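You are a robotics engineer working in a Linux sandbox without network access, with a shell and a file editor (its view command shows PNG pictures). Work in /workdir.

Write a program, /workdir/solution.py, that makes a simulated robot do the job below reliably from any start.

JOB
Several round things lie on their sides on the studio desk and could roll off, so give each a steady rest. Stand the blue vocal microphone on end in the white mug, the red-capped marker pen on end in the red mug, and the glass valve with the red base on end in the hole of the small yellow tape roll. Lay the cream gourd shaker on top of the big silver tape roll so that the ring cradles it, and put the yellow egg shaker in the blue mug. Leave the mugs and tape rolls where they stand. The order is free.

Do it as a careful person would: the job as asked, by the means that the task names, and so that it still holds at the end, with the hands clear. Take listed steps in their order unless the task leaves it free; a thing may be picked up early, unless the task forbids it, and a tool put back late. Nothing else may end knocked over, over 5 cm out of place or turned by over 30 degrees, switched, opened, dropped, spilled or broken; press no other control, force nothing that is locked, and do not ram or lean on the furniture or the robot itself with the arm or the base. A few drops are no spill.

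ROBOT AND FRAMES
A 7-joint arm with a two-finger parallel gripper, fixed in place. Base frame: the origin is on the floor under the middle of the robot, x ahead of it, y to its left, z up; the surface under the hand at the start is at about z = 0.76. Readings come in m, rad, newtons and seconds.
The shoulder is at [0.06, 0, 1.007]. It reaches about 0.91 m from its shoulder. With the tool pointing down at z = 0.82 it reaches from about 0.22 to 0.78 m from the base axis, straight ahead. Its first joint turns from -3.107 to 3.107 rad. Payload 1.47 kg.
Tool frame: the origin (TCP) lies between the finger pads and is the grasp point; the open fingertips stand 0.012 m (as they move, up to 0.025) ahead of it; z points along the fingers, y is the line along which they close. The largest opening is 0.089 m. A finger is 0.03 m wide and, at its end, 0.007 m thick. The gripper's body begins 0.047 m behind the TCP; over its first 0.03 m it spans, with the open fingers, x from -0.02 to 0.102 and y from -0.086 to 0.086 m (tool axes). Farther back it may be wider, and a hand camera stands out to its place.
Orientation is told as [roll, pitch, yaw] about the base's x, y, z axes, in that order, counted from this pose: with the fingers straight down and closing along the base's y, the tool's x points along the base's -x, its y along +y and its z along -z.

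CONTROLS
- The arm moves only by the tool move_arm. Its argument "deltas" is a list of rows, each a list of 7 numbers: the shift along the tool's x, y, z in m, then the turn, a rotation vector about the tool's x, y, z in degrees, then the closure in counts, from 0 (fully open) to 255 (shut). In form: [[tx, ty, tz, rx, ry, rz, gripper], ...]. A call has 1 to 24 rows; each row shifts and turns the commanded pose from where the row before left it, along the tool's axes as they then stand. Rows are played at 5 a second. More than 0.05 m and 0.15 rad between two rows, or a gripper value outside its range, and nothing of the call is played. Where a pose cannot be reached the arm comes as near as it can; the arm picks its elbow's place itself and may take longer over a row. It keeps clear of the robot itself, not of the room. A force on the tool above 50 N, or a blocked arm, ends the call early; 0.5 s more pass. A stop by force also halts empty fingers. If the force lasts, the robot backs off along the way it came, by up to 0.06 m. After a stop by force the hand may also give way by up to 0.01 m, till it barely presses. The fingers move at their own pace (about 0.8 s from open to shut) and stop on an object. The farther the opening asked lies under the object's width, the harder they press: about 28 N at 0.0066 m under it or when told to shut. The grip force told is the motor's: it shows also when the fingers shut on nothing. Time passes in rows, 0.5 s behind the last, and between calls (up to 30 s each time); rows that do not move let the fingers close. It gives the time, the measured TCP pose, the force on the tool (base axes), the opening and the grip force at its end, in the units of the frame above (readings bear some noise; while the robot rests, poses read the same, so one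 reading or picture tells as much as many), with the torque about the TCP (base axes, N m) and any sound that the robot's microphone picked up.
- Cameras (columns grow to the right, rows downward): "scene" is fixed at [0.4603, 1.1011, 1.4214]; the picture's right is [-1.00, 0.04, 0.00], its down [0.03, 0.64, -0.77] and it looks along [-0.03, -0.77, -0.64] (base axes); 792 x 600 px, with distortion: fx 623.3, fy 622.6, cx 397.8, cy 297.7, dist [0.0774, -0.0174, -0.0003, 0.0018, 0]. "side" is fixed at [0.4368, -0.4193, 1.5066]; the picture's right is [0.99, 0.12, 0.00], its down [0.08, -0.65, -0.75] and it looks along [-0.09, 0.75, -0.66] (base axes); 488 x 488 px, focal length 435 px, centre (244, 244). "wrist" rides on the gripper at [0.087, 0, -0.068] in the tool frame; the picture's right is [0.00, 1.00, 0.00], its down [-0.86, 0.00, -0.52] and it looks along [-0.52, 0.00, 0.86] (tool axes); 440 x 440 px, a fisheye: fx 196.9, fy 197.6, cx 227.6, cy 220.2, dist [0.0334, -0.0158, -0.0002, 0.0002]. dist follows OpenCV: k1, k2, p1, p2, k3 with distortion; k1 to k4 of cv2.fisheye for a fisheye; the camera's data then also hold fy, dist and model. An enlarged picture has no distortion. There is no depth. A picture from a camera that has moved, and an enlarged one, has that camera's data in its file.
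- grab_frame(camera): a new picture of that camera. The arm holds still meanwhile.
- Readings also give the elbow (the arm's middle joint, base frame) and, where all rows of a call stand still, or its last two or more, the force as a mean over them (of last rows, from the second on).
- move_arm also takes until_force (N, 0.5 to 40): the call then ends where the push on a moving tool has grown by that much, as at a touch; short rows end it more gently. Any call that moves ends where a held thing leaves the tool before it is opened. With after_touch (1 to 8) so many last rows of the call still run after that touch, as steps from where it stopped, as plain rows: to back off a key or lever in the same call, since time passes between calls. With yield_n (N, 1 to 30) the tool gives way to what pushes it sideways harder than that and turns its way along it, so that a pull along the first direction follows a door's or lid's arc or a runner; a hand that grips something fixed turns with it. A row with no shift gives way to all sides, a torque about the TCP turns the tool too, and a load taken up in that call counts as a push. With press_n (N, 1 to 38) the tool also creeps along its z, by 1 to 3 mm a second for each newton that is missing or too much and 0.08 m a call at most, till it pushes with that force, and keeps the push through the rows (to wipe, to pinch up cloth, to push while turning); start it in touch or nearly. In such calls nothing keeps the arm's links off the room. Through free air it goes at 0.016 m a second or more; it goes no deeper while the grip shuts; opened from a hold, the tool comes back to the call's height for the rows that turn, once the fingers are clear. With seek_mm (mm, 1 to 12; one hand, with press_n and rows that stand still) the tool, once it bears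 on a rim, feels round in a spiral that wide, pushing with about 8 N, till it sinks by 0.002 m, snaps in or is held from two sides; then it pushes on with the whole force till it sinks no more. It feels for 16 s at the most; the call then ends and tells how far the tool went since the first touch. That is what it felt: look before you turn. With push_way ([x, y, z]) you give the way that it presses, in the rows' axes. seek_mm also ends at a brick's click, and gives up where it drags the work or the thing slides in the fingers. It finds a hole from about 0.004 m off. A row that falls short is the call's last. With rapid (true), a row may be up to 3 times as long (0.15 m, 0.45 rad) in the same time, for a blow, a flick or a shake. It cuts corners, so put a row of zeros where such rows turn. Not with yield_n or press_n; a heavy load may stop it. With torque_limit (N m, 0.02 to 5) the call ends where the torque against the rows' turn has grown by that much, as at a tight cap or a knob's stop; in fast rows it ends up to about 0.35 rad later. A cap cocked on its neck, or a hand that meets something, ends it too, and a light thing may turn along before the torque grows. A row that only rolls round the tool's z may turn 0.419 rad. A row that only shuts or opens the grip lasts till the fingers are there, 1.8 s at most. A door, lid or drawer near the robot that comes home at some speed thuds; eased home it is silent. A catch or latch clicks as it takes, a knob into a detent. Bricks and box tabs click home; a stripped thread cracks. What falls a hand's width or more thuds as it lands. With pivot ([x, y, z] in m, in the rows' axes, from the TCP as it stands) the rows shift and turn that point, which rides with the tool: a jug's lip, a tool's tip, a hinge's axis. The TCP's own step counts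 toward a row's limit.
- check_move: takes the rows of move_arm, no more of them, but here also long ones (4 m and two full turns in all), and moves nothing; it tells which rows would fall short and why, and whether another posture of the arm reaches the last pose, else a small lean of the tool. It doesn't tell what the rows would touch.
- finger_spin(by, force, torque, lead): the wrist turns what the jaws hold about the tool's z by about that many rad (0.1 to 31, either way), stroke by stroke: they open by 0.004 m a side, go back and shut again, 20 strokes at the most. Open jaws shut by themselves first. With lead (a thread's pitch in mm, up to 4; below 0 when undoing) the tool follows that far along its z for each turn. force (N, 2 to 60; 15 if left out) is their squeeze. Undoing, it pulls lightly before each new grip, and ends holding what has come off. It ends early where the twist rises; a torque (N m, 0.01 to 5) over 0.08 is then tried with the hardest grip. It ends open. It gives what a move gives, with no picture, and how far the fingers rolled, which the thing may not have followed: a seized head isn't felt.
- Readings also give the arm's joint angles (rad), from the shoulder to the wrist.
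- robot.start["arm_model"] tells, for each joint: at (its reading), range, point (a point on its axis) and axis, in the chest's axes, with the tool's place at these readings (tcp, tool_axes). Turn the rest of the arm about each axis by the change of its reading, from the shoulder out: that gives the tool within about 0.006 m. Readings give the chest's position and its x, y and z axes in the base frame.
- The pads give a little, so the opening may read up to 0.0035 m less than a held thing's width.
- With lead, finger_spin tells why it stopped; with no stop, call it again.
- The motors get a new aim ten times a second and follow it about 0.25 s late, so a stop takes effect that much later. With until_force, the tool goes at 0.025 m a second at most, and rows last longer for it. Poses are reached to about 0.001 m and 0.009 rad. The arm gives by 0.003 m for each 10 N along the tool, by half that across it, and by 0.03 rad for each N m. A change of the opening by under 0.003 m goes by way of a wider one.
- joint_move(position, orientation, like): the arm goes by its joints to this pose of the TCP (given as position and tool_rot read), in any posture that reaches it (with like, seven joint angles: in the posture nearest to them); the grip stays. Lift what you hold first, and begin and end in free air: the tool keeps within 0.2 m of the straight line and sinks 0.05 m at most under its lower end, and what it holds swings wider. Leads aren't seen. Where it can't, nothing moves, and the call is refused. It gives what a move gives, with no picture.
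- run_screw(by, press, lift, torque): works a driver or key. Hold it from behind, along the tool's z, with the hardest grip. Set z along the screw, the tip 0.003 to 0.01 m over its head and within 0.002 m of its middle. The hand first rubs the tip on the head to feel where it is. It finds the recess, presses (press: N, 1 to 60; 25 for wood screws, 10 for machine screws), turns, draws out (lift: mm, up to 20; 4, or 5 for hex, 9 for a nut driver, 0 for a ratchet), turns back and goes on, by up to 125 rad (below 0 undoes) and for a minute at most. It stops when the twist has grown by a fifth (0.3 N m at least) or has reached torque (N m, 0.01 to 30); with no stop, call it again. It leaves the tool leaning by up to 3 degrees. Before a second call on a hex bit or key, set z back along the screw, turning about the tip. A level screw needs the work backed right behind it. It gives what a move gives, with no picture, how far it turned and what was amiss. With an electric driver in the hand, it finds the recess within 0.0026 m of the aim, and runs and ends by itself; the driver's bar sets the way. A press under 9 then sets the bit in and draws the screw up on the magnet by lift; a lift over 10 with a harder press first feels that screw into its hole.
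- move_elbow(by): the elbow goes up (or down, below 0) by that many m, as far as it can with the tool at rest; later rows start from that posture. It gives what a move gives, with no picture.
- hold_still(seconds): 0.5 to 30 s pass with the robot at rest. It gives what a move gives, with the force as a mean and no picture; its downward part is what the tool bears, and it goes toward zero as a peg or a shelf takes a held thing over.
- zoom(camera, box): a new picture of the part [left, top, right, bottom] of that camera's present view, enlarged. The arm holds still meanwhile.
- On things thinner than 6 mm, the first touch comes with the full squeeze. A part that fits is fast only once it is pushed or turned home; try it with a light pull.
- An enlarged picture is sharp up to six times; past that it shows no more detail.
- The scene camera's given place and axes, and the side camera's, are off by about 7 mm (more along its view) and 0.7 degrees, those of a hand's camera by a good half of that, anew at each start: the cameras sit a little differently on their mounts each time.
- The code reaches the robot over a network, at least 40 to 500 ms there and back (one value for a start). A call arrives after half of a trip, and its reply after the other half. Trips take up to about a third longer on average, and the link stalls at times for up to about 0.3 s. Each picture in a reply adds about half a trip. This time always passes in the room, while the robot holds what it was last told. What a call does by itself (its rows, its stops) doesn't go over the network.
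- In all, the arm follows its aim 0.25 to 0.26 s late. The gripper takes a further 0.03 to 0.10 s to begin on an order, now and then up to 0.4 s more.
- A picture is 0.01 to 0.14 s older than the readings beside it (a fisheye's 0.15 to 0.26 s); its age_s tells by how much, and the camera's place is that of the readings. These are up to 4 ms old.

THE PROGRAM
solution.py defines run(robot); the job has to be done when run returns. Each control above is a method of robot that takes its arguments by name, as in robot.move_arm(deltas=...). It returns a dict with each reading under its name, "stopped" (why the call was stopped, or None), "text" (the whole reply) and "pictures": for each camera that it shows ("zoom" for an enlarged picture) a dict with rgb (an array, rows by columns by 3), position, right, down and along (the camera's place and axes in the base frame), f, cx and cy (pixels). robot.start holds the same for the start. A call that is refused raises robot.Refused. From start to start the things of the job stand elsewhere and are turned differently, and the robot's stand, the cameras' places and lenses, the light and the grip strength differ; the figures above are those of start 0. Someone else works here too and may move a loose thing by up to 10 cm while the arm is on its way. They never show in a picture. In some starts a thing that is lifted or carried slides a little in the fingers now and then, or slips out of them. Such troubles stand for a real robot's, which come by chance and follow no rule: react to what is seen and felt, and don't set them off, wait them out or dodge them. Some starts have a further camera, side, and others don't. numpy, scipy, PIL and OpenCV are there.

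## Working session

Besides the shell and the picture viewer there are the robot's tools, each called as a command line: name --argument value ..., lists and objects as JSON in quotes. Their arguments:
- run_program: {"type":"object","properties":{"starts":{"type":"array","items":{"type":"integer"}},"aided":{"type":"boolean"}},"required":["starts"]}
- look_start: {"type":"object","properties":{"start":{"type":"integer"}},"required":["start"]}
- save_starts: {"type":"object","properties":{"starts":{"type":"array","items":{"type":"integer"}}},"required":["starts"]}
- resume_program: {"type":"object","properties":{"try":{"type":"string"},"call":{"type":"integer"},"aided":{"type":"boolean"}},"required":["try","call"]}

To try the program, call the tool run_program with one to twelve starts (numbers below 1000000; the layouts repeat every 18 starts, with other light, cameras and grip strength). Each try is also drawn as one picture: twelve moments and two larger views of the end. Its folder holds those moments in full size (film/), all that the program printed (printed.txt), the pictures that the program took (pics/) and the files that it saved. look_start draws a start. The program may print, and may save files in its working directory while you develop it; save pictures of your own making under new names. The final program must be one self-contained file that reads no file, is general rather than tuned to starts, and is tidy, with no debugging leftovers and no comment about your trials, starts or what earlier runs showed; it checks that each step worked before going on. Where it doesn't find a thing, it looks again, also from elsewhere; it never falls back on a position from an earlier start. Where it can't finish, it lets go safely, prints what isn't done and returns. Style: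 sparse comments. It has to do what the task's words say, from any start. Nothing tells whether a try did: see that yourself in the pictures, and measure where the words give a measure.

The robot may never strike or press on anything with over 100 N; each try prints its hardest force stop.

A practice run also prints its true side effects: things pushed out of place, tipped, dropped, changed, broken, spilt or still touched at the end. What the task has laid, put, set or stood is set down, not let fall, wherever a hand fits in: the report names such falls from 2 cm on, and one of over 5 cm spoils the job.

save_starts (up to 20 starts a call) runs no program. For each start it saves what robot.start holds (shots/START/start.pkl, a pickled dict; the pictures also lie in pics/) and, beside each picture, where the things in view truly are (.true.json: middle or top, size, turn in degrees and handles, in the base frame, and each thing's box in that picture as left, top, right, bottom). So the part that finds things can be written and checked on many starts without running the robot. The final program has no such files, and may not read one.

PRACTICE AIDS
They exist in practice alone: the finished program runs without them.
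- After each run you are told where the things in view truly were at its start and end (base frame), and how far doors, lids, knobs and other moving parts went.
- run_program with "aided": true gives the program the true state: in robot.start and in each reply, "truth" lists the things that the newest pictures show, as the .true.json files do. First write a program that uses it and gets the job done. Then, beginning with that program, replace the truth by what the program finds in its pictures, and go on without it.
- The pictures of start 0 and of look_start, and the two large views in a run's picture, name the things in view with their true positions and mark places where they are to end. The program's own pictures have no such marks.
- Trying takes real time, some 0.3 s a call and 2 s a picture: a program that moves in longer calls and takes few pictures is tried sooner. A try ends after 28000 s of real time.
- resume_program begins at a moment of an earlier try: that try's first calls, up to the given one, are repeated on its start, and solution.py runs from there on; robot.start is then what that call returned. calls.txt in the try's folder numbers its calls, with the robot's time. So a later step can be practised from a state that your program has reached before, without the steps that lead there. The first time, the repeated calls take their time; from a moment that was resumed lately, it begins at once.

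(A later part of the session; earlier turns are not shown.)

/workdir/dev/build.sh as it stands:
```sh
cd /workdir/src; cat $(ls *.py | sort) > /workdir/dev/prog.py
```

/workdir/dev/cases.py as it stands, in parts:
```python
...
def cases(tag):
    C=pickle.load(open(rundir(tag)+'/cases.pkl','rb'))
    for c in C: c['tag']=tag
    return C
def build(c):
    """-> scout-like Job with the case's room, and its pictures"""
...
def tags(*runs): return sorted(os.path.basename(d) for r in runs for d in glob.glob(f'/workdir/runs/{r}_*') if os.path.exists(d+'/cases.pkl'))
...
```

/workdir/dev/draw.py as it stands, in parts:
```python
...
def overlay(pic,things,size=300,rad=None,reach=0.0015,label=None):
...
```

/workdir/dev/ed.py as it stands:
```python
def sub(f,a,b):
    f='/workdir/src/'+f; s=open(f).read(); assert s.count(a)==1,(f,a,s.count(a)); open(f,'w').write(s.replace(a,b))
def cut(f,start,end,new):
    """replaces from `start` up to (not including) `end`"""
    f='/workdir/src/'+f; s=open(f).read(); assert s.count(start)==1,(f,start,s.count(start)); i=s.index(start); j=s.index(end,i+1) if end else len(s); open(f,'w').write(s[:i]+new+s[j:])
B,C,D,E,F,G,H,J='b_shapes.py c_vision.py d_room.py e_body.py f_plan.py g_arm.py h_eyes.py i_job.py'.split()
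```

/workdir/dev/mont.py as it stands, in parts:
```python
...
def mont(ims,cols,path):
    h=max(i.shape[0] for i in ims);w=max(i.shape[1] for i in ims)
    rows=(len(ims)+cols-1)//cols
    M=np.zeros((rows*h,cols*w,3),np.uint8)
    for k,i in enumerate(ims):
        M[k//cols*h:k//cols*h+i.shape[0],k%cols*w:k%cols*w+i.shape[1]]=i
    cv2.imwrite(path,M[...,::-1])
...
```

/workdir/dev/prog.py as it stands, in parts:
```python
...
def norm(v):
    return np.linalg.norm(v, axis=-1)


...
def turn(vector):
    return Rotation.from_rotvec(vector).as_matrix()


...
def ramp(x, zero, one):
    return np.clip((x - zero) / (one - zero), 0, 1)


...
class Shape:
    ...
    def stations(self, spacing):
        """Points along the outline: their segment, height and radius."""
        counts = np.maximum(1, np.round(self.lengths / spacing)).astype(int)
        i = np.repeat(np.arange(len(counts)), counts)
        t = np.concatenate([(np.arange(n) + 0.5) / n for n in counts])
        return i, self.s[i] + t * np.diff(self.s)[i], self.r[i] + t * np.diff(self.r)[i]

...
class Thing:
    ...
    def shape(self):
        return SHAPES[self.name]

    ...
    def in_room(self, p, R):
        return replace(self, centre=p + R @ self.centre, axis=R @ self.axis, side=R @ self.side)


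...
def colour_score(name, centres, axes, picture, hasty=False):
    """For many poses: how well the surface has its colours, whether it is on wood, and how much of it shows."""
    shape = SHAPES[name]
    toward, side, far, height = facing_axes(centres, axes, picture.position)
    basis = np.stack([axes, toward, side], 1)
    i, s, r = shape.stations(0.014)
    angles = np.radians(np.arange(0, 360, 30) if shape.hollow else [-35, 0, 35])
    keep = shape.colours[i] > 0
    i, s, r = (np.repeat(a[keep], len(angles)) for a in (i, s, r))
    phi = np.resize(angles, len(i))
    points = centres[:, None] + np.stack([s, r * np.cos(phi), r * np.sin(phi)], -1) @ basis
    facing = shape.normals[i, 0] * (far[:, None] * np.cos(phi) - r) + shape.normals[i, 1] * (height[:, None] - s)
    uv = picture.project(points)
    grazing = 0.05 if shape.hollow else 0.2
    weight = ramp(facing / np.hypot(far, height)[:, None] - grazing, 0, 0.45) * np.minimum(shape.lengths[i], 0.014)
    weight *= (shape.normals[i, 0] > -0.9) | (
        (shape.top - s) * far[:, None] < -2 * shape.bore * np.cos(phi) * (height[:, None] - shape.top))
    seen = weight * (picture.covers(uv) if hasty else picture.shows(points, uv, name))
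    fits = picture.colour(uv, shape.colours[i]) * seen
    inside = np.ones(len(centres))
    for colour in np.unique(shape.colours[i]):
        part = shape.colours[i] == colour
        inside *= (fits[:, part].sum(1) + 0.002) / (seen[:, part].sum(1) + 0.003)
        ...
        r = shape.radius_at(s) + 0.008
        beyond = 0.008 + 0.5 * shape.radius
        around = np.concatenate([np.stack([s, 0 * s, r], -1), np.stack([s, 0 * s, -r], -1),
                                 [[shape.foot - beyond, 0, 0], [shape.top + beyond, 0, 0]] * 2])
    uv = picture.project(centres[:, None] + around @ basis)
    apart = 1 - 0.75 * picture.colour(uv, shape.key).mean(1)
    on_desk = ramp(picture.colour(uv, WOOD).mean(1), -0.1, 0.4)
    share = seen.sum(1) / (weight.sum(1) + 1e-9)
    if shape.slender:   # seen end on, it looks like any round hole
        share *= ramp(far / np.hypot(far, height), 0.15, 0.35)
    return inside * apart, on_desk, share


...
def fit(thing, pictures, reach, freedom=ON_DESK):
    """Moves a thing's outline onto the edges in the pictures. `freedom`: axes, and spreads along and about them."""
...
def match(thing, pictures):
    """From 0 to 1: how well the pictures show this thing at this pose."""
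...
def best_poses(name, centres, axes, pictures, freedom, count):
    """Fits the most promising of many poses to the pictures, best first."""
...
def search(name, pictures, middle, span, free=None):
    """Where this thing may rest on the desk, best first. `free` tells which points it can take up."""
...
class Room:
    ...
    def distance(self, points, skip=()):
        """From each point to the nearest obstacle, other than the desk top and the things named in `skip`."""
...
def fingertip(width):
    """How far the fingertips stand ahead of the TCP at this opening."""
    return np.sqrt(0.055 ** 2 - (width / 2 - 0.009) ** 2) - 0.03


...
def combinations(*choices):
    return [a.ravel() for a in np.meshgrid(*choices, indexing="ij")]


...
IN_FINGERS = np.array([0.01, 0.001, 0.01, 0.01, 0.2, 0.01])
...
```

```bash
cd /workdir; export OPENBLAS_NUM_THREADS=1; cat > dev/t_vgauge.py <<'EOF'
import sys,time; sys.path.insert(0,'/workdir/dev')
from cases import *
for tag in tags(*sys.argv[1:]):
    for c in cases(tag):
        if c['kind']!='gauge' or c['name']!='valve' or not c['truth']: continue
        n='valve'
        job,pics=build(c); a=job.arm; held=Thing(n,c['args'][0],c['args'][1],0,c['args'][2]); T=np.array(c['truth']['centre'])
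        p,R=a.p,a.R
        pad = np.array([0, 0, fingertip(a.width) - 0.012])
        along, across, twist = combinations(np.linspace(-0.03, 0.03, 13), [-0.007, 0, 0.007], np.radians(np.arange(-48, 49, 8)))
        turns = turn(twist[:, None] * [0, 1, 0])
        offsets = held.centre - pad + np.outer(along, held.axis) + np.outer(across, np.cross([0, 1, 0], held.axis))
        centres = p + (pad + np.einsum("nij,nj->ni", turns, offsets)) @ R.T
        prior=held.in_room(p,R)
        def d(th): return f"{th.score:.2f} e{norm(th.centre-T)*1000:4.1f} a{abs(np.degrees(np.arcsin(th.axis[2])))-c['truth']['tilt']:5.1f} {[round(match(th,[q]),2) for q in pics]}"
        best = fit(prior, pics, 0.004, (R, IN_FINGERS))
        oth=best_poses(n, centres, turns @ held.axis @ R.T, pics, (R, IN_FINGERS), 3)[:1]
        take=oth and oth[0].score>max(best.score+0.15,0.3); take2=oth and oth[0].score>max(best.score+0.05,0.3)
        print(f"{tag[:3]}_{tag[9:]:4s}{c['call']:4d} n{len(pics)} prior e{norm(prior.centre-T)*1000:4.1f} a{abs(np.degrees(np.arcsin(prior.axis[2])))-c['truth']['tilt']:5.1f} | {d(best)} | {d(oth[0]) if oth else ''} {'FAR' if take else 'far' if take2 else ''}",flush=True)
EOF
sh dev/build.sh; (python dev/t_vgauge.py 020 021 022 023 > v/vg1.txt &  python dev/t_vgauge.py 024 025 026 > v/vg2.txt; wait); cat v/vg1.txt v/vg2.txt
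```

```text
020_54   208 n2 prior e 1.4 a -0.0 | 0.60 e 2.3 a -0.8 [0.6, 0.0] | 0.61 e 2.9 a -0.7 [0.61, 0.0] 
020_56   149 n2 prior e 3.7 a -0.1 | 0.18 e 3.7 a -0.8 [0.3, 0.0] | 0.51 e15.2 a -8.0 [0.53, 0.0] FAR
020_57   155 n2 prior e 1.0 a -0.3 | 0.60 e 1.0 a -0.6 [0.58, 0.58] | 0.39 e12.2 a-29.6 [0.36, 0.41] 
020_58   119 n2 prior e 0.5 a -0.3 | 0.62 e 1.1 a -1.7 [0.64, 0.37] | 0.61 e 3.8 a-41.0 [0.61, 0.0] 
020_59   152 n2 prior e 0.4 a -0.1 | 0.68 e 1.3 a -1.5 [0.67, 0.55] | 0.58 e 4.9 a -7.5 [0.6, 0.32] 
020_62   146 n2 prior e 1.3 a -0.1 | 0.70 e 0.6 a -1.3 [0.7, 0.0] | 0.58 e 4.6 a-15.4 [0.58, 0.0] 
020_63   162 n2 prior e 2.7 a -0.2 | 0.39 e 2.1 a -0.6 [0.56, 0.0] | 0.49 e21.6 a-38.8 [0.53, 0.0] far
020_64   120 n2 prior e 1.5 a  0.8 | 0.64 e 1.4 a  0.6 [0.64, 0.0] | 0.63 e 1.6 a -1.4 [0.63, 0.0] 
020_69   154 n2 prior e 1.7 a -0.3 | 0.57 e 2.8 a -0.5 [0.46, 0.61] | 0.53 e 5.7 a -9.6 [0.52, 0.53] 
020_71   150 n2 prior e 0.9 a -0.2 | 0.54 e 1.6 a -1.0 [0.54, 0.0] | 0.51 e11.0 a-10.4 [0.51, 0.0] 
021_100  124 n3 prior e 0.8 a -0.4 | 0.70 e 1.3 a -1.6 [0.58, 0.75, 0.56] | 0.67 e 3.5 a -4.5 [0.54, 0.71, 0.59] 
021_73   154 n3 prior e 2.3 a -0.5 | 0.62 e 1.8 a -1.4 [0.31, 0.64, 0.62] | 0.62 e 1.7 a -1.4 [0.31, 0.64, 0.62] 
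021_75   156 n3 prior e 1.8 a -0.2 | 0.55 e 1.9 a -0.1 [0.49, 0.54, 0.0] | 0.55 e 1.9 a -0.1 [0.5, 0.54, 0.0] 
021_77   162 n3 prior e 0.9 a -0.2 | 0.47 e 1.6 a -0.9 [0.56, 0.28, 0.0] | 0.58 e 7.0 a -8.7 [0.47, 0.63, 0.0] far
021_78   162 n3 prior e 1.6 a -0.4 | 0.53 e 1.3 a -0.3 [0.55, 0.56, 0.24] | 0.53 e 1.5 a -0.2 [0.55, 0.57, 0.23] 
021_83   158 n3 prior e 0.7 a -0.4 | 0.69 e 2.2 a -0.3 [0.66, 0.0, 0.71] | 0.69 e 2.2 a -0.2 [0.66, 0.0, 0.71] 
021_84   219 n3 prior e 0.4 a -0.4 | 0.46 e 0.4 a -0.9 [0.24, 0.39, 0.61] | 0.45 e 3.3 a -5.5 [0.33, 0.3, 0.6] 
021_85   168 n3 prior e 1.1 a  0.8 | 0.62 e 0.8 a  0.6 [0.57, 0.16, 0.66] | 0.37 e17.7 a -2.2 [0.46, 0.18, 0.21] 
021_86   184 n3 prior e 1.8 a -0.1 | 0.74 e 0.7 a -1.0 [0.6, 0.78, 0.7] | 0.55 e 3.9 a-11.8 [0.0, 0.54, 0.56] 
021_88   169 n3 prior e 1.0 a  0.7 | 0.63 e 1.8 a  0.8 [0.62, 0.0, 0.57] | 0.62 e 1.8 a  0.8 [0.62, 0.0, 0.54] 
021_94   163 n3 prior e 1.3 a -0.2 | 0.55 e 0.7 a -0.6 [0.58, 0.49, 0.0] | 0.54 e 3.3 a-11.6 [0.6, 0.4, 0.0] 
022_100  209 n3 prior e 1.9 a  0.1 | 0.49 e 0.6 a  1.9 [0.53, 0.51, 0.0] | 0.38 e25.2 a 16.1 [0.38, 0.33, 0.0] 
022_100  241 n3 prior e 0.7 a -0.1 | 0.65 e 1.8 a -0.3 [0.44, 0.68, 0.61] | 0.67 e 0.4 a -0.2 [0.39, 0.65, 0.7] 
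022_64   215 n3 prior e 1.0 a -0.8 | 0.49 e 1.6 a  0.4 [0.0, 0.0, 0.61] | 0.49 e32.1 a 11.3 [0.43, 0.0, 0.56] 
022_64   243 n3 prior e 2.3 a -0.3 | 0.66 e 0.6 a -0.7 [0.59, 0.0, 0.69] | 0.66 e 0.5 a -0.4 [0.59, 0.0, 0.69] 
022_79   206 n3 prior e 1.0 a  0.3 | 0.47 e 1.2 a  0.7 [0.33, 0.56, 0.0] | 0.41 e13.5 a 35.3 [0.43, 0.29, 0.0] 
022_79   233 n3 prior e 0.7 a -0.2 | 0.63 e 1.0 a -1.5 [0.62, 0.49, 0.63] | 0.52 e 3.1 a -8.1 [0.0, 0.3, 0.51] 
022_86   203 n3 prior e 1.1 a -0.8 | 0.56 e 0.4 a -0.5 [0.53, 0.58, 0.0] | 0.55 e 1.3 a -0.1 [0.55, 0.54, 0.0] 
022_86   230 n3 prior e 1.1 a -0.2 | 0.76 e 2.6 a -0.6 [0.69, 0.56, 0.8] | 0.76 e 2.4 a -0.8 [0.7, 0.53, 0.79] 
023_101  156 n3 prior e 3.0 a  0.7 | 0.73 e 0.8 a -0.6 [0.55, 0.7, 0.74] | 0.59 e 3.0 a -2.3 [0.59, 0.46, 0.6] 
023_102  184 n3 prior e 1.3 a  0.8 | 0.45 e 1.5 a -0.1 [0.47, 0.0, 0.41] | 0.50 e25.2 a-40.6 [0.36, 0.0, 0.55] 
023_103  181 n3 prior e 0.6 a -0.1 | 0.59 e 1.3 a -1.7 [0.45, 0.0, 0.65] | 0.57 e 6.6 a -9.3 [0.2, 0.0, 0.58] 
023_104  183 n3 prior e 1.5 a -0.1 | 0.46 e 0.6 a -0.4 [0.42, 0.58, 0.42] | 0.61 e 0.4 a -1.6 [0.48, 0.59, 0.62] far
023_105  219 n3 prior e 0.9 a -1.3 | 0.63 e 1.0 a -2.7 [0.6, 0.0, 0.64] | 0.54 e 5.8 a-14.6 [0.61, 0.0, 0.37] 
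023_106  162 n3 prior e 1.1 a -0.1 | 0.62 e 1.1 a -0.2 [0.61, 0.0, 0.63] | 0.62 e 1.1 a -0.3 [0.61, 0.0, 0.63] 
023_107  152 n3 prior e 2.0 a -0.1 | 0.65 e 1.1 a -0.1 [0.55, 0.59, 0.66] | 0.65 e 1.1 a -0.1 [0.55, 0.59, 0.66] 
023_108  226 n3 prior e 1.8 a -0.3 | 0.58 e 1.5 a -1.7 [0.43, 0.0, 0.65] | 0.33 e35.9 a-45.0 [0.42, 0.0, 0.2] 
023_109  184 n3 prior e 0.9 a -0.3 | 0.63 e 0.7 a -0.4 [0.55, 0.0, 0.63] | 0.63 e 0.8 a -0.3 [0.55, 0.0, 0.63] 
023_110  172 n3 prior e34.7 a-32.0 | 0.43 e33.7 a-34.2 [0.58, 0.0, 0.0] | 0.65 e16.9 a-81.1 [0.68, 0.0, 0.0] FAR
023_110  209 n3 prior e10.8 a 14.9 | 0.47 e13.9 a  8.4 [0.5, 0.0, 0.0] | 0.50 e15.5 a  4.1 [0.53, 0.0, 0.0] 
023_111  189 n3 prior e 1.6 a  0.7 | 0.33 e 0.9 a  0.4 [0.48, 0.0, 0.33] | 0.47 e14.5 a -9.6 [0.47, 0.0, 0.29] far
023_112  164 n3 prior e 0.5 a  0.6 | 0.56 e 1.1 a -0.5 [0.46, 0.52, 0.58] | 0.55 e 1.3 a -1.5 [0.47, 0.56, 0.55] 
024_101   94 n2 prior e 4.4 a -0.2 | 0.50 e 2.1 a -1.0 [0.55, 0.43] | 0.51 e 5.8 a -1.5 [0.58, 0.32] 
024_101  137 n2 prior e 1.8 a  1.9 | 0.34 e 1.5 a  1.5 [0.0, 0.51] | 0.52 e10.2 a-15.7 [0.52, 0.42] FAR
024_102  113 n3 prior e 2.1 a  0.8 | 0.48 e 1.9 a  0.1 [0.4, 0.25, 0.53] | 0.40 e29.2 a-41.8 [0.42, 0.0, 0.47] 
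024_102  157 n3 prior e 1.6 a -1.2 | 0.46 e 4.5 a -3.5 [0.0, 0.0, 0.49] | 0.54 e14.4 a -9.7 [0.21, 0.0, 0.55] far
024_103  110 n3 prior e 0.5 a  0.8 | 0.58 e 1.1 a -1.0 [0.49, 0.0, 0.61] | 0.54 e 5.7 a -7.2 [0.22, 0.0, 0.56] 
024_103  158 n3 prior e 1.3 a -2.2 | 0.71 e 0.8 a -5.0 [0.0, 0.72, 0.68] | 0.70 e 1.6 a -7.8 [0.0, 0.64, 0.72] 
024_104  110 n3 prior e 0.9 a  0.7 | 0.55 e 0.2 a  0.7 [0.56, 0.54, 0.46] | 0.48 e 4.4 a -0.4 [0.45, 0.54, 0.4] 
024_104  155 n3 prior e 1.2 a -1.2 | 0.60 e 0.8 a -2.6 [0.0, 0.64, 0.56] | 0.58 e 3.5 a -4.9 [0.0, 0.54, 0.58] 
024_110  115 n3 prior e 1.7 a -0.2 | 0.35 e 1.5 a -0.6 [0.56, 0.0, 0.0] | 0.52 e20.1 a-12.3 [0.54, 0.0, 0.0] FAR
024_110  161 n3 prior e 1.0 a -5.2 | 0.67 e 1.1 a-10.5 [0.67, 0.0, 0.35] | 0.52 e15.4 a-55.0 [0.55, 0.0, 0.0] 
024_110  260 n3 prior e 9.3 a 23.9 | 0.50 e 7.8 a 22.5 [0.54, 0.32, 0.42] | 0.60 e 3.6 a 14.0 [0.65, 0.48, 0.4] far
024_110  308 n3 prior e 0.8 a -1.4 | 0.68 e 0.7 a -4.2 [0.68, 0.34, 0.0] | 0.56 e 5.7 a -4.7 [0.59, 0.0, 0.0] 
024_110  369 n3 prior e 8.4 a 19.5 | 0.52 e 6.7 a 18.1 [0.54, 0.4, 0.49] | 0.53 e 4.0 a  8.1 [0.54, 0.51, 0.47] 
024_110  414 n3 prior e 1.6 a -1.3 | 0.67 e 0.4 a -4.2 [0.67, 0.34, 0.0] | 0.69 e 1.9 a -9.9 [0.7, 0.31, 0.0] 
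024_112  106 n2 prior e 0.3 a  0.8 | 0.70 e 1.1 a -0.1 [0.7, 0.7] | 0.52 e 6.0 a-14.3 [0.57, 0.34] 
024_112  150 n2 prior e 1.7 a -0.2 | 0.43 e 1.6 a -1.8 [0.0, 0.59] | 0.41 e15.2 a-24.2 [0.51, 0.28] 
025_102   34 n3 prior e 2.7 a  0.8 | 0.35 e 1.8 a -0.0 [0.31, 0.22, 0.36] | 0.49 e39.7 a-41.1 [0.46, 0.0, 0.49] far
025_102   72 n3 prior e 2.6 a -2.1 | 0.68 e 3.9 a -6.4 [0.64, 0.0, 0.7] | 0.67 e 4.6 a -7.4 [0.62, 0.0, 0.69] 
025_102  108 n3 prior e 1.4 a -4.2 | 0.58 e 2.9 a -5.9 [0.59, 0.0, 0.56] | 0.61 e 4.6 a -8.8 [0.6, 0.0, 0.62] 
025_102  141 n3 prior e 2.7 a -3.2 | 0.61 e 3.1 a -3.9 [0.65, 0.0, 0.51] | 0.65 e 4.8 a -7.6 [0.67, 0.0, 0.6] 
025_102  175 n3 prior e 2.3 a -3.5 | 0.60 e 3.3 a -3.9 [0.62, 0.0, 0.53] | 0.64 e 4.7 a -8.0 [0.61, 0.0, 0.66] 
025_107   33 n3 prior e 1.9 a  0.7 | 0.47 e 2.0 a  0.4 [0.45, 0.57, 0.3] | 0.51 e13.1 a-22.0 [0.46, 0.32, 0.55] 
025_107   68 n3 prior e 0.6 a -0.1 | 0.25 e 2.4 a -0.2 [0.0, 0.0, 0.27] | 0.46 e15.9 a-24.4 [0.47, 0.01, 0.52] FAR
025_107   76 n3 prior e16.1 a-23.9 | 0.38 e13.9 a-23.8 [0.47, 0.17, 0.0] | 0.61 e 7.3 a -4.5 [0.0, 0.64, 0.0] FAR
025_107  109 n3 prior e 0.5 a -0.2 | 0.73 e 1.5 a -0.6 [0.65, 0.76, 0.0] | 0.64 e 3.0 a -3.9 [0.58, 0.66, 0.0] 
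025_107  143 n3 prior e 0.2 a -0.2 | 0.56 e 1.3 a -0.9 [0.0, 0.79, 0.2] | 0.59 e 2.4 a -2.6 [0.0, 0.81, 0.21] 
025_107  181 n3 prior e 0.6 a -0.3 | 0.25 e 2.2 a -0.3 [0.0, 0.0, 0.27] | 0.38 e 4.3 a-10.7 [0.23, 0.0, 0.4] far
025_110   34 n2 prior e 1.0 a -0.2 | 0.39 e 2.2 a -1.2 [0.57, 0.0] | 0.49 e17.0 a-39.1 [0.49, 0.0] far
025_110   68 n2 prior e 1.3 a -3.2 | 0.58 e 1.6 a -6.2 [0.58, 0.0] | 0.60 e 7.4 a-52.0 [0.6, 0.0] 
025_110  100 n2 prior e 2.5 a -3.3 | 0.70 e 1.1 a -6.2 [0.7, 0.0] | 0.69 e 1.6 a -8.8 [0.69, 0.0] 
025_110  130 n2 prior e 2.3 a  2.6 | 0.52 e 4.6 a  0.4 [0.52, 0.0] | 0.61 e18.6 a-38.2 [0.61, 0.0] far
025_110  163 n2 prior e 2.8 a -3.2 | 0.59 e 3.0 a -3.8 [0.59, 0.0] | 0.56 e10.2 a-42.1 [0.56, 0.0] 
025_112   33 n3 prior e 1.1 a -0.1 | 0.65 e 0.9 a -0.4 [0.57, 0.51, 0.68] | 0.58 e 3.4 a -8.2 [0.55, 0.68, 0.54] 
025_112   69 n3 prior e 0.4 a -1.1 | 0.68 e 0.3 a -2.7 [0.0, 0.45, 0.72] | 0.68 e 0.6 a -2.3 [0.0, 0.43, 0.72] 
025_112  104 n3 prior e 0.2 a -0.3 | 0.65 e 0.5 a -0.5 [0.0, 0.58, 0.67] | 0.60 e11.0 a-16.6 [0.5, 0.58, 0.64] 
025_112  138 n3 prior e 0.5 a -0.2 | 0.74 e 1.3 a -0.9 [0.0, 0.78, 0.0] | 0.52 e 9.3 a -0.4 [0.0, 0.55, 0.0] 
025_112  171 n3 prior e 1.0 a -0.3 | 0.76 e 1.4 a -1.2 [0.0, 0.8, 0.0] | 0.66 e 9.4 a -6.8 [0.0, 0.7, 0.0] 
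026_102   58 n2 prior e 2.8 a -0.1 | 0.36 e 1.4 a -0.6 [0.39, 0.2] | 0.41 e 9.7 a -4.3 [0.46, 0.21] far
026_102   91 n2 prior e 2.8 a -3.1 | 0.55 e 3.7 a -4.4 [0.55, 0.0] | 0.52 e11.2 a-47.7 [0.52, 0.0] 
026_102  121 n2 prior e 1.2 a  1.7 | 0.00 e 2.6 a  1.1 [0.0, 0.0] | 0.44 e 8.0 a-14.2 [0.5, 0.0] FAR
026_102  130 n2 prior e 7.5 a-19.8 | 0.45 e 8.1 a-19.5 [0.53, 0.29] | 0.59 e 4.4 a -4.7 [0.0, 0.59] far
026_102  158 n2 prior e 1.2 a -0.1 | 0.67 e 1.2 a -1.2 [0.67, 0.0] | 0.61 e 3.3 a -4.0 [0.61, 0.0] 
026_112   35 n3 prior e 1.5 a -0.1 | 0.59 e 0.4 a -1.7 [0.41, 0.59, 0.62] | 0.51 e 2.3 a -5.8 [0.38, 0.33, 0.57] 
026_112   69 n3 prior e 0.6 a  0.9 | 0.78 e 1.8 a -0.3 [0.0, 0.82, 0.0] | 0.55 e 8.5 a  0.4 [0.0, 0.58, 0.0] 
026_112   99 n3 prior e 0.4 a -0.1 | 0.73 e 2.4 a -0.4 [0.0, 0.77, 0.0] | 0.74 e 5.2 a -0.3 [0.0, 0.78, 0.0] 
026_112  132 n3 prior e 1.7 a  0.9 | 0.71 e 1.2 a  0.7 [0.0, 0.41, 0.77] | 0.68 e 3.5 a  0.4 [0.0, 0.46, 0.72] 
026_112  165 n3 prior e 1.7 a  0.7 | 0.70 e 1.9 a  0.1 [0.0, 0.74, 0.0] | 0.63 e14.2 a -9.9 [0.31, 0.66, 0.0] 
026_120   33 n3 prior e 0.9 a -0.4 | 0.51 e 0.6 a -0.9 [0.34, 0.56, 0.46] | 0.51 e 5.2 a -8.8 [0.54, 0.38, 0.43] 
026_120   65 n3 prior e17.4 a  1.5 | 0.34 e18.1 a -0.8 [0.0, 0.43, 0.1] | 0.54 e 8.9 a-10.7 [0.36, 0.63, 0.2] FAR
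026_120   74 n3 prior e 8.9 a-20.8 | 0.35 e 8.9 a-18.2 [0.46, 0.12, 0.23] | 0.75 e 2.1 a-10.3 [0.0, 0.54, 0.79] FAR
026_120  106 n3 prior e 1.0 a -1.1 | 0.61 e 2.1 a -3.3 [0.55, 0.62, 0.59] | 0.61 e 2.1 a -3.1 [0.54, 0.61, 0.57] 
026_120  136 n3 prior e 1.8 a -0.3 | 0.64 e 2.2 a -1.8 [0.55, 0.6, 0.68] | 0.65 e 2.2 a -1.8 [0.55, 0.6, 0.68] 
026_120  167 n3 prior e 2.2 a -0.2 | 0.59 e 2.6 a -1.8 [0.62, 0.54, 0.45] | 0.57 e 2.5 a -0.4 [0.58, 0.53, 0.45] 
026_130   32 n3 prior e 1.2 a -0.1 | 0.67 e 0.4 a -0.4 [0.51, 0.74, 0.0] | 0.48 e 6.8 a -9.3 [0.47, 0.48, 0.0] 
026_130   68 n3 prior e 0.8 a -0.1 | 0.00 e 2.1 a -1.4 [0.0, 0.0, 0.0] | 0.46 e14.0 a-13.3 [0.62, 0.0, 0.0] FAR
026_130   77 n3 prior e14.8 a-40.8 | 0.43 e12.6 a-40.0 [0.5, 0.3, 0.0] | 0.57 e 1.2 a-28.7 [0.0, 0.64, 0.0] far
026_130  104 n3 prior e 1.3 a -0.1 | 0.59 e 1.1 a -0.4 [0.47, 0.66, 0.0] | 0.46 e 7.5 a -8.9 [0.46, 0.45, 0.0] 
026_130  135 n3 prior e 2.4 a -1.1 | 0.25 e 1.1 a -3.7 [0.0, 0.5, 0.0] | 0.38 e25.1 a-32.3 [0.41, 0.15, 0.0] far
026_130  166 n3 prior e 2.1 a -1.4 | 0.00 e 1.6 a -3.1 [0.0, 0.0, 0.0] | 0.32 e21.8 a-25.3 [0.35, 0.0, 0.0] FAR
026_130  203 n3 prior e 1.4 a -0.2 | 0.75 e 1.3 a -0.3 [0.0, 0.79, 0.67] | 0.69 e 2.9 a -3.2 [0.0, 0.72, 0.61] 
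```

```bash
cd /workdir; export OPENBLAS_NUM_THREADS=1; cat > v/x.py <<'EOF'
import sys,time; sys.path.insert(0,'/workdir/dev')
from cases import *
ims=[]
for tag,call in [('020_start56',149),('024_start110',115),('024_start101',137),('026_start102',121),('026_start130',68),('025_start107',68),('023_start110',172),('026_start120',65)]:
    c=[c for c in cases(tag) if c['kind']=='gauge' and c['call']==call][0]
    job,pics=build(c); a=job.arm; held=Thing('valve',c['args'][0],c['args'][1],0,c['args'][2]); th=held.in_room(a.p,a.R)
    print(tag,call,np.round(held.centre*1000),np.round(held.axis,2))
    for p in (pics+[None]*3)[:3]:
        if p is None: ims.append(np.zeros((260,260,3),np.uint8)); continue
        col,_,seen=colour_score('valve',th.centre[None],th.axis[None],p)
        ims.append(overlay(p,[th],260,label=f'{tag[9:]} {p.label} m{match(th,[p]):.2f} c{col[0]:.2f} s{seen[0]:.2f}'))
mont(ims,6,'/workdir/v/a.png')
EOF
python v/x.py
```

```text
020_start56 149 [-12.   0.  25.] [ 0.86  0.   -0.5 ]
024_start110 115 [-12.  -0.  25.] [ 0.87  0.   -0.5 ]
024_start101 137 [-9.  0. 26.] [ 0.78  0.   -0.63]
026_start102 121 [-9.  0. 25.] [ 0.74  0.   -0.67]
026_start130 68 [-9. -0. 26.] [ 0.77  0.   -0.64]
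025_start107 68 [-10.   0.  26.] [ 0.76  0.   -0.65]
023_start110 172 [-13.   0.  25.] [ 0.87 -0.   -0.5 ]
026_start120 65 [-8. -0. 28.] [ 0.76  0.   -0.65]
```

View /workdir/v/a.png

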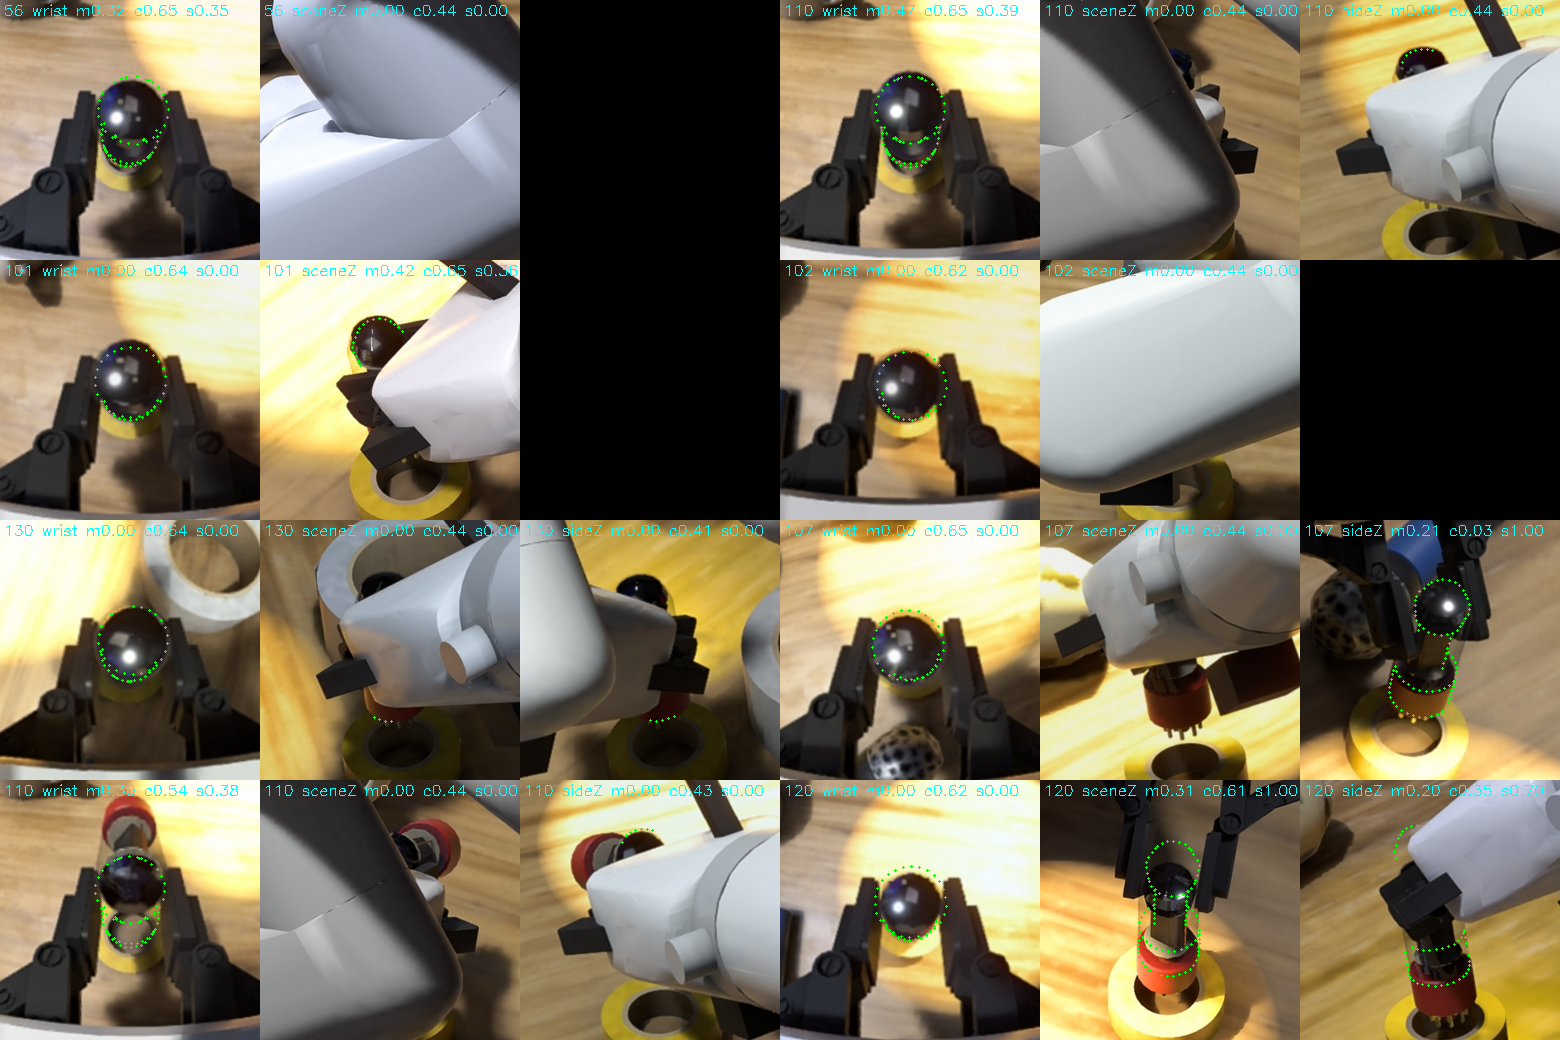

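```bash
cd /workdir; export OPENBLAS_NUM_THREADS=1; cat > v/x.py <<'EOF'
import sys; sys.path.insert(0,'/workdir/dev')
from ed import *
sub(C,"""    if shape.slender:   # seen end on, it looks like any round hole
        share *= ramp(far / np.hypot(far, height), 0.15, 0.35)
""","""    if shape.slender:   # seen end on from afar, it looks like any round hole
        share *= np.maximum(ramp(far / distance, 0.15, 0.35), ramp(distance, 0.2, 0.17))
""")
sub(C,"""    basis = np.stack([axes, toward, side], 1)
    i, s, r = shape.stations(0.014)""","""    basis, distance = np.stack([axes, toward, side], 1), np.hypot(far, height)
    i, s, r = shape.stations(0.014)""")
sub(C,"ramp(facing / np.hypot(far, height)[:, None] - grazing","ramp(facing / distance[:, None] - grazing")
EOF
python v/x.py; sh dev/build.sh; (python dev/t_vgauge.py 020 021 022 023 > v/vg1.txt &  python dev/t_vgauge.py 024 025 026 > v/vg2.txt; wait); cat v/vg1.txt v/vg2.txt | grep -i -E "far|110 +(209|260|369)|120 +(65|74)"
```

```text
021_77   162 n3 prior e 0.9 a -0.2 | 0.47 e 1.6 a -0.9 [0.56, 0.28, 0.0] | 0.58 e 7.0 a -8.7 [0.47, 0.63, 0.0] far
023_110  172 n3 prior e34.7 a-32.0 | 0.55 e33.7 a-34.2 [0.58, 0.0, 0.0] | 0.65 e16.9 a-81.1 [0.68, 0.0, 0.0] far
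023_110  209 n3 prior e10.8 a 14.9 | 0.47 e13.9 a  8.4 [0.5, 0.0, 0.0] | 0.50 e15.5 a  4.1 [0.53, 0.0, 0.0] 
024_110  260 n3 prior e 9.3 a 23.9 | 0.50 e 7.8 a 22.5 [0.54, 0.32, 0.42] | 0.60 e 3.6 a 14.0 [0.65, 0.48, 0.4] far
024_110  369 n3 prior e 8.4 a 19.5 | 0.52 e 6.7 a 18.1 [0.54, 0.4, 0.49] | 0.53 e 4.0 a  8.1 [0.54, 0.51, 0.47] 
025_102   34 n3 prior e 2.7 a  0.8 | 0.35 e 1.8 a -0.0 [0.31, 0.22, 0.36] | 0.49 e39.7 a-41.1 [0.46, 0.0, 0.49] far
025_107   76 n3 prior e16.1 a-23.9 | 0.38 e13.9 a-23.8 [0.47, 0.17, 0.0] | 0.66 e 9.1 a  0.2 [0.44, 0.75, 0.0] FAR
025_110  130 n2 prior e 2.3 a  2.6 | 0.52 e 4.6 a  0.4 [0.52, 0.0] | 0.61 e18.6 a-38.2 [0.61, 0.0] far
026_102   58 n2 prior e 2.8 a -0.1 | 0.36 e 1.4 a -0.6 [0.39, 0.2] | 0.41 e 9.7 a -4.3 [0.46, 0.21] far
026_102  130 n2 prior e 7.5 a-19.8 | 0.47 e 8.1 a-19.5 [0.53, 0.29] | 0.55 e 4.4 a -4.7 [0.48, 0.59] far
026_120   65 n3 prior e17.4 a  1.5 | 0.45 e18.1 a -0.8 [0.47, 0.43, 0.1] | 0.55 e 4.6 a -7.2 [0.52, 0.57, 0.29] far
026_120   74 n3 prior e 8.9 a-20.8 | 0.39 e 8.9 a-18.2 [0.46, 0.12, 0.23] | 0.72 e 2.2 a-10.4 [0.57, 0.53, 0.79] FAR
026_130   77 n3 prior e14.8 a-40.8 | 0.44 e12.6 a-40.0 [0.5, 0.3, 0.0] | 0.51 e31.8 a-23.6 [0.54, 0.3, 0.0] far
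```

```bash
cd /workdir; cat > v/x.py <<'EOF'
import glob,re,collections
import numpy as np
D=collections.defaultdict(list)
for f in sorted(glob.glob('runs/02*/dbg.txt')):
    name=None; kind=None
    for l in open(f):
        m=re.search(r' picked (\w+)',l)
        if m: name=m.group(1)
        m=re.search(r' carry (\w+) cost',l)
        if m: kind=m.group(1)
        m=re.search(r'lower short (\S+)',l)
        if m and kind=='placings': D[name].append((float(m.group(1)),f[5:8]+'_'+f[14:-8]+'/'+l.split()[0]))
for n,v in D.items():
    v.sort(); print(n,len(v),np.percentile([x[0] for x in v],[10,50,90]),v[:6],v[-6:])
EOF
python v/x.py; grep -n "TASKS = " -A8 src/f_plan.py
```

```text
egg 38 [-8.1  -3.5   0.56] [(-14.7, '023_110/41'), (-9.5, '023_106/37'), (-9.2, '022_86/35'), (-8.1, '021_86/66'), (-8.1, '023_107/35'), (-7.9, '021_88/40')] [(0.5, '020_64/35'), (0.5, '023_111/63'), (0.7, '023_112/40'), (2.0, '021_75/35'), (9.1, '020_69/36'), (14.0, '021_84/39')]
gourd 38 [2.84 5.   7.13] [(0.6, '023_106/72'), (2.1, '021_84/99'), (2.7, '020_54/69'), (2.7, '020_57/70'), (2.9, '023_112/68'), (3.0, '023_102/67')] [(7.0, '021_79/65'), (7.1, '021_85/79'), (7.2, '023_105/100'), (7.3, '020_63/63'), (7.5, '020_64/65'), (8.5, '021_83/71')]
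pen 38 [-2.2  -0.85  0.56] [(-3.8, '021_77/96'), (-3.4, '020_59/90'), (-2.5, '023_103/121'), (-2.2, '020_62/90'), (-2.2, '020_71/92'), (-2.0, '023_106/104')] [(0.3, '021_94/102'), (0.5, '020_69/100'), (0.7, '023_111/130'), (0.8, '020_54/123'), (0.8, '021_78/100'), (0.9, '020_58/175')]
microphone 38 [-0.86  1.25  3.26] [(-1.7, '021_79/128'), (-1.3, '023_112/130'), (-1.2, '023_107/125'), (-1.0, '023_109/158'), (-0.8, '020_56/124'), (-0.6, '020_54/183')] [(3.0, '023_102/156'), (3.2, '023_108/198'), (3.4, '022_64/188'), (3.9, '020_63/126'), (4.0, '020_71/126'), (5.4, '021_73/127')]
valve 88 [-1.43  0.8   7.43] [(-2.6, '022_86/234'), (-2.2, '026_112/105'), (-2.0, '026_120/171'), (-1.9, '022_100/244'), (-1.9, '026_120/110'), (-1.8, '026_120/140')] [(8.9, '025_110/167'), (9.0, '020_71/153'), (9.5, '025_110/39'), (9.7, '020_69/157'), (9.8, '025_110/134'), (11.0, '024_110/264')]
14:TASKS = {
15-    "egg": Task("blue mug", {-0.004: 0}, {0: 0, 15: 1, -15: 1, 30: 2, -30: 2}, 0.008, 0.02, 0.096, False),
16-    "gourd": Task("silver roll", {0.001: 0, -0.001: 0, 0.015: 0.6, -0.015: 0.6, 0.028: 1.5, -0.028: 1.5},
17-                  {0: 0, 10: 0.2, 20: 0.5, 30: 1, 40: 1.7, 50: 2.5, 60: 3.3}, 0.015, 0.022, 0.08, False),
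18-    "pen": Task("red mug", {0.046: 0, 0.053: 0.5, -0.046: 2, -0.053: 2.5, 0.001: 5, -0.001: 5},
19-                {30: 0, 40: 0, 20: 0.3, 50: 0.6, 10: 1, 0: 2}, 0.007, 0.011, 0.075, True),
20-    "microphone": Task("white mug", {0.022: 0, 0.01: 0.5, -0.001: 5, -0.02: 9},
21-                       {30: 0, 20: 0.1, 40: 0.2, 10: 0.5, 0: 1, -10: 2, -20: 3, -30: 4, 50: 2, 60: 4},
22-                       0.017, 0.022, 0.113, True),
```

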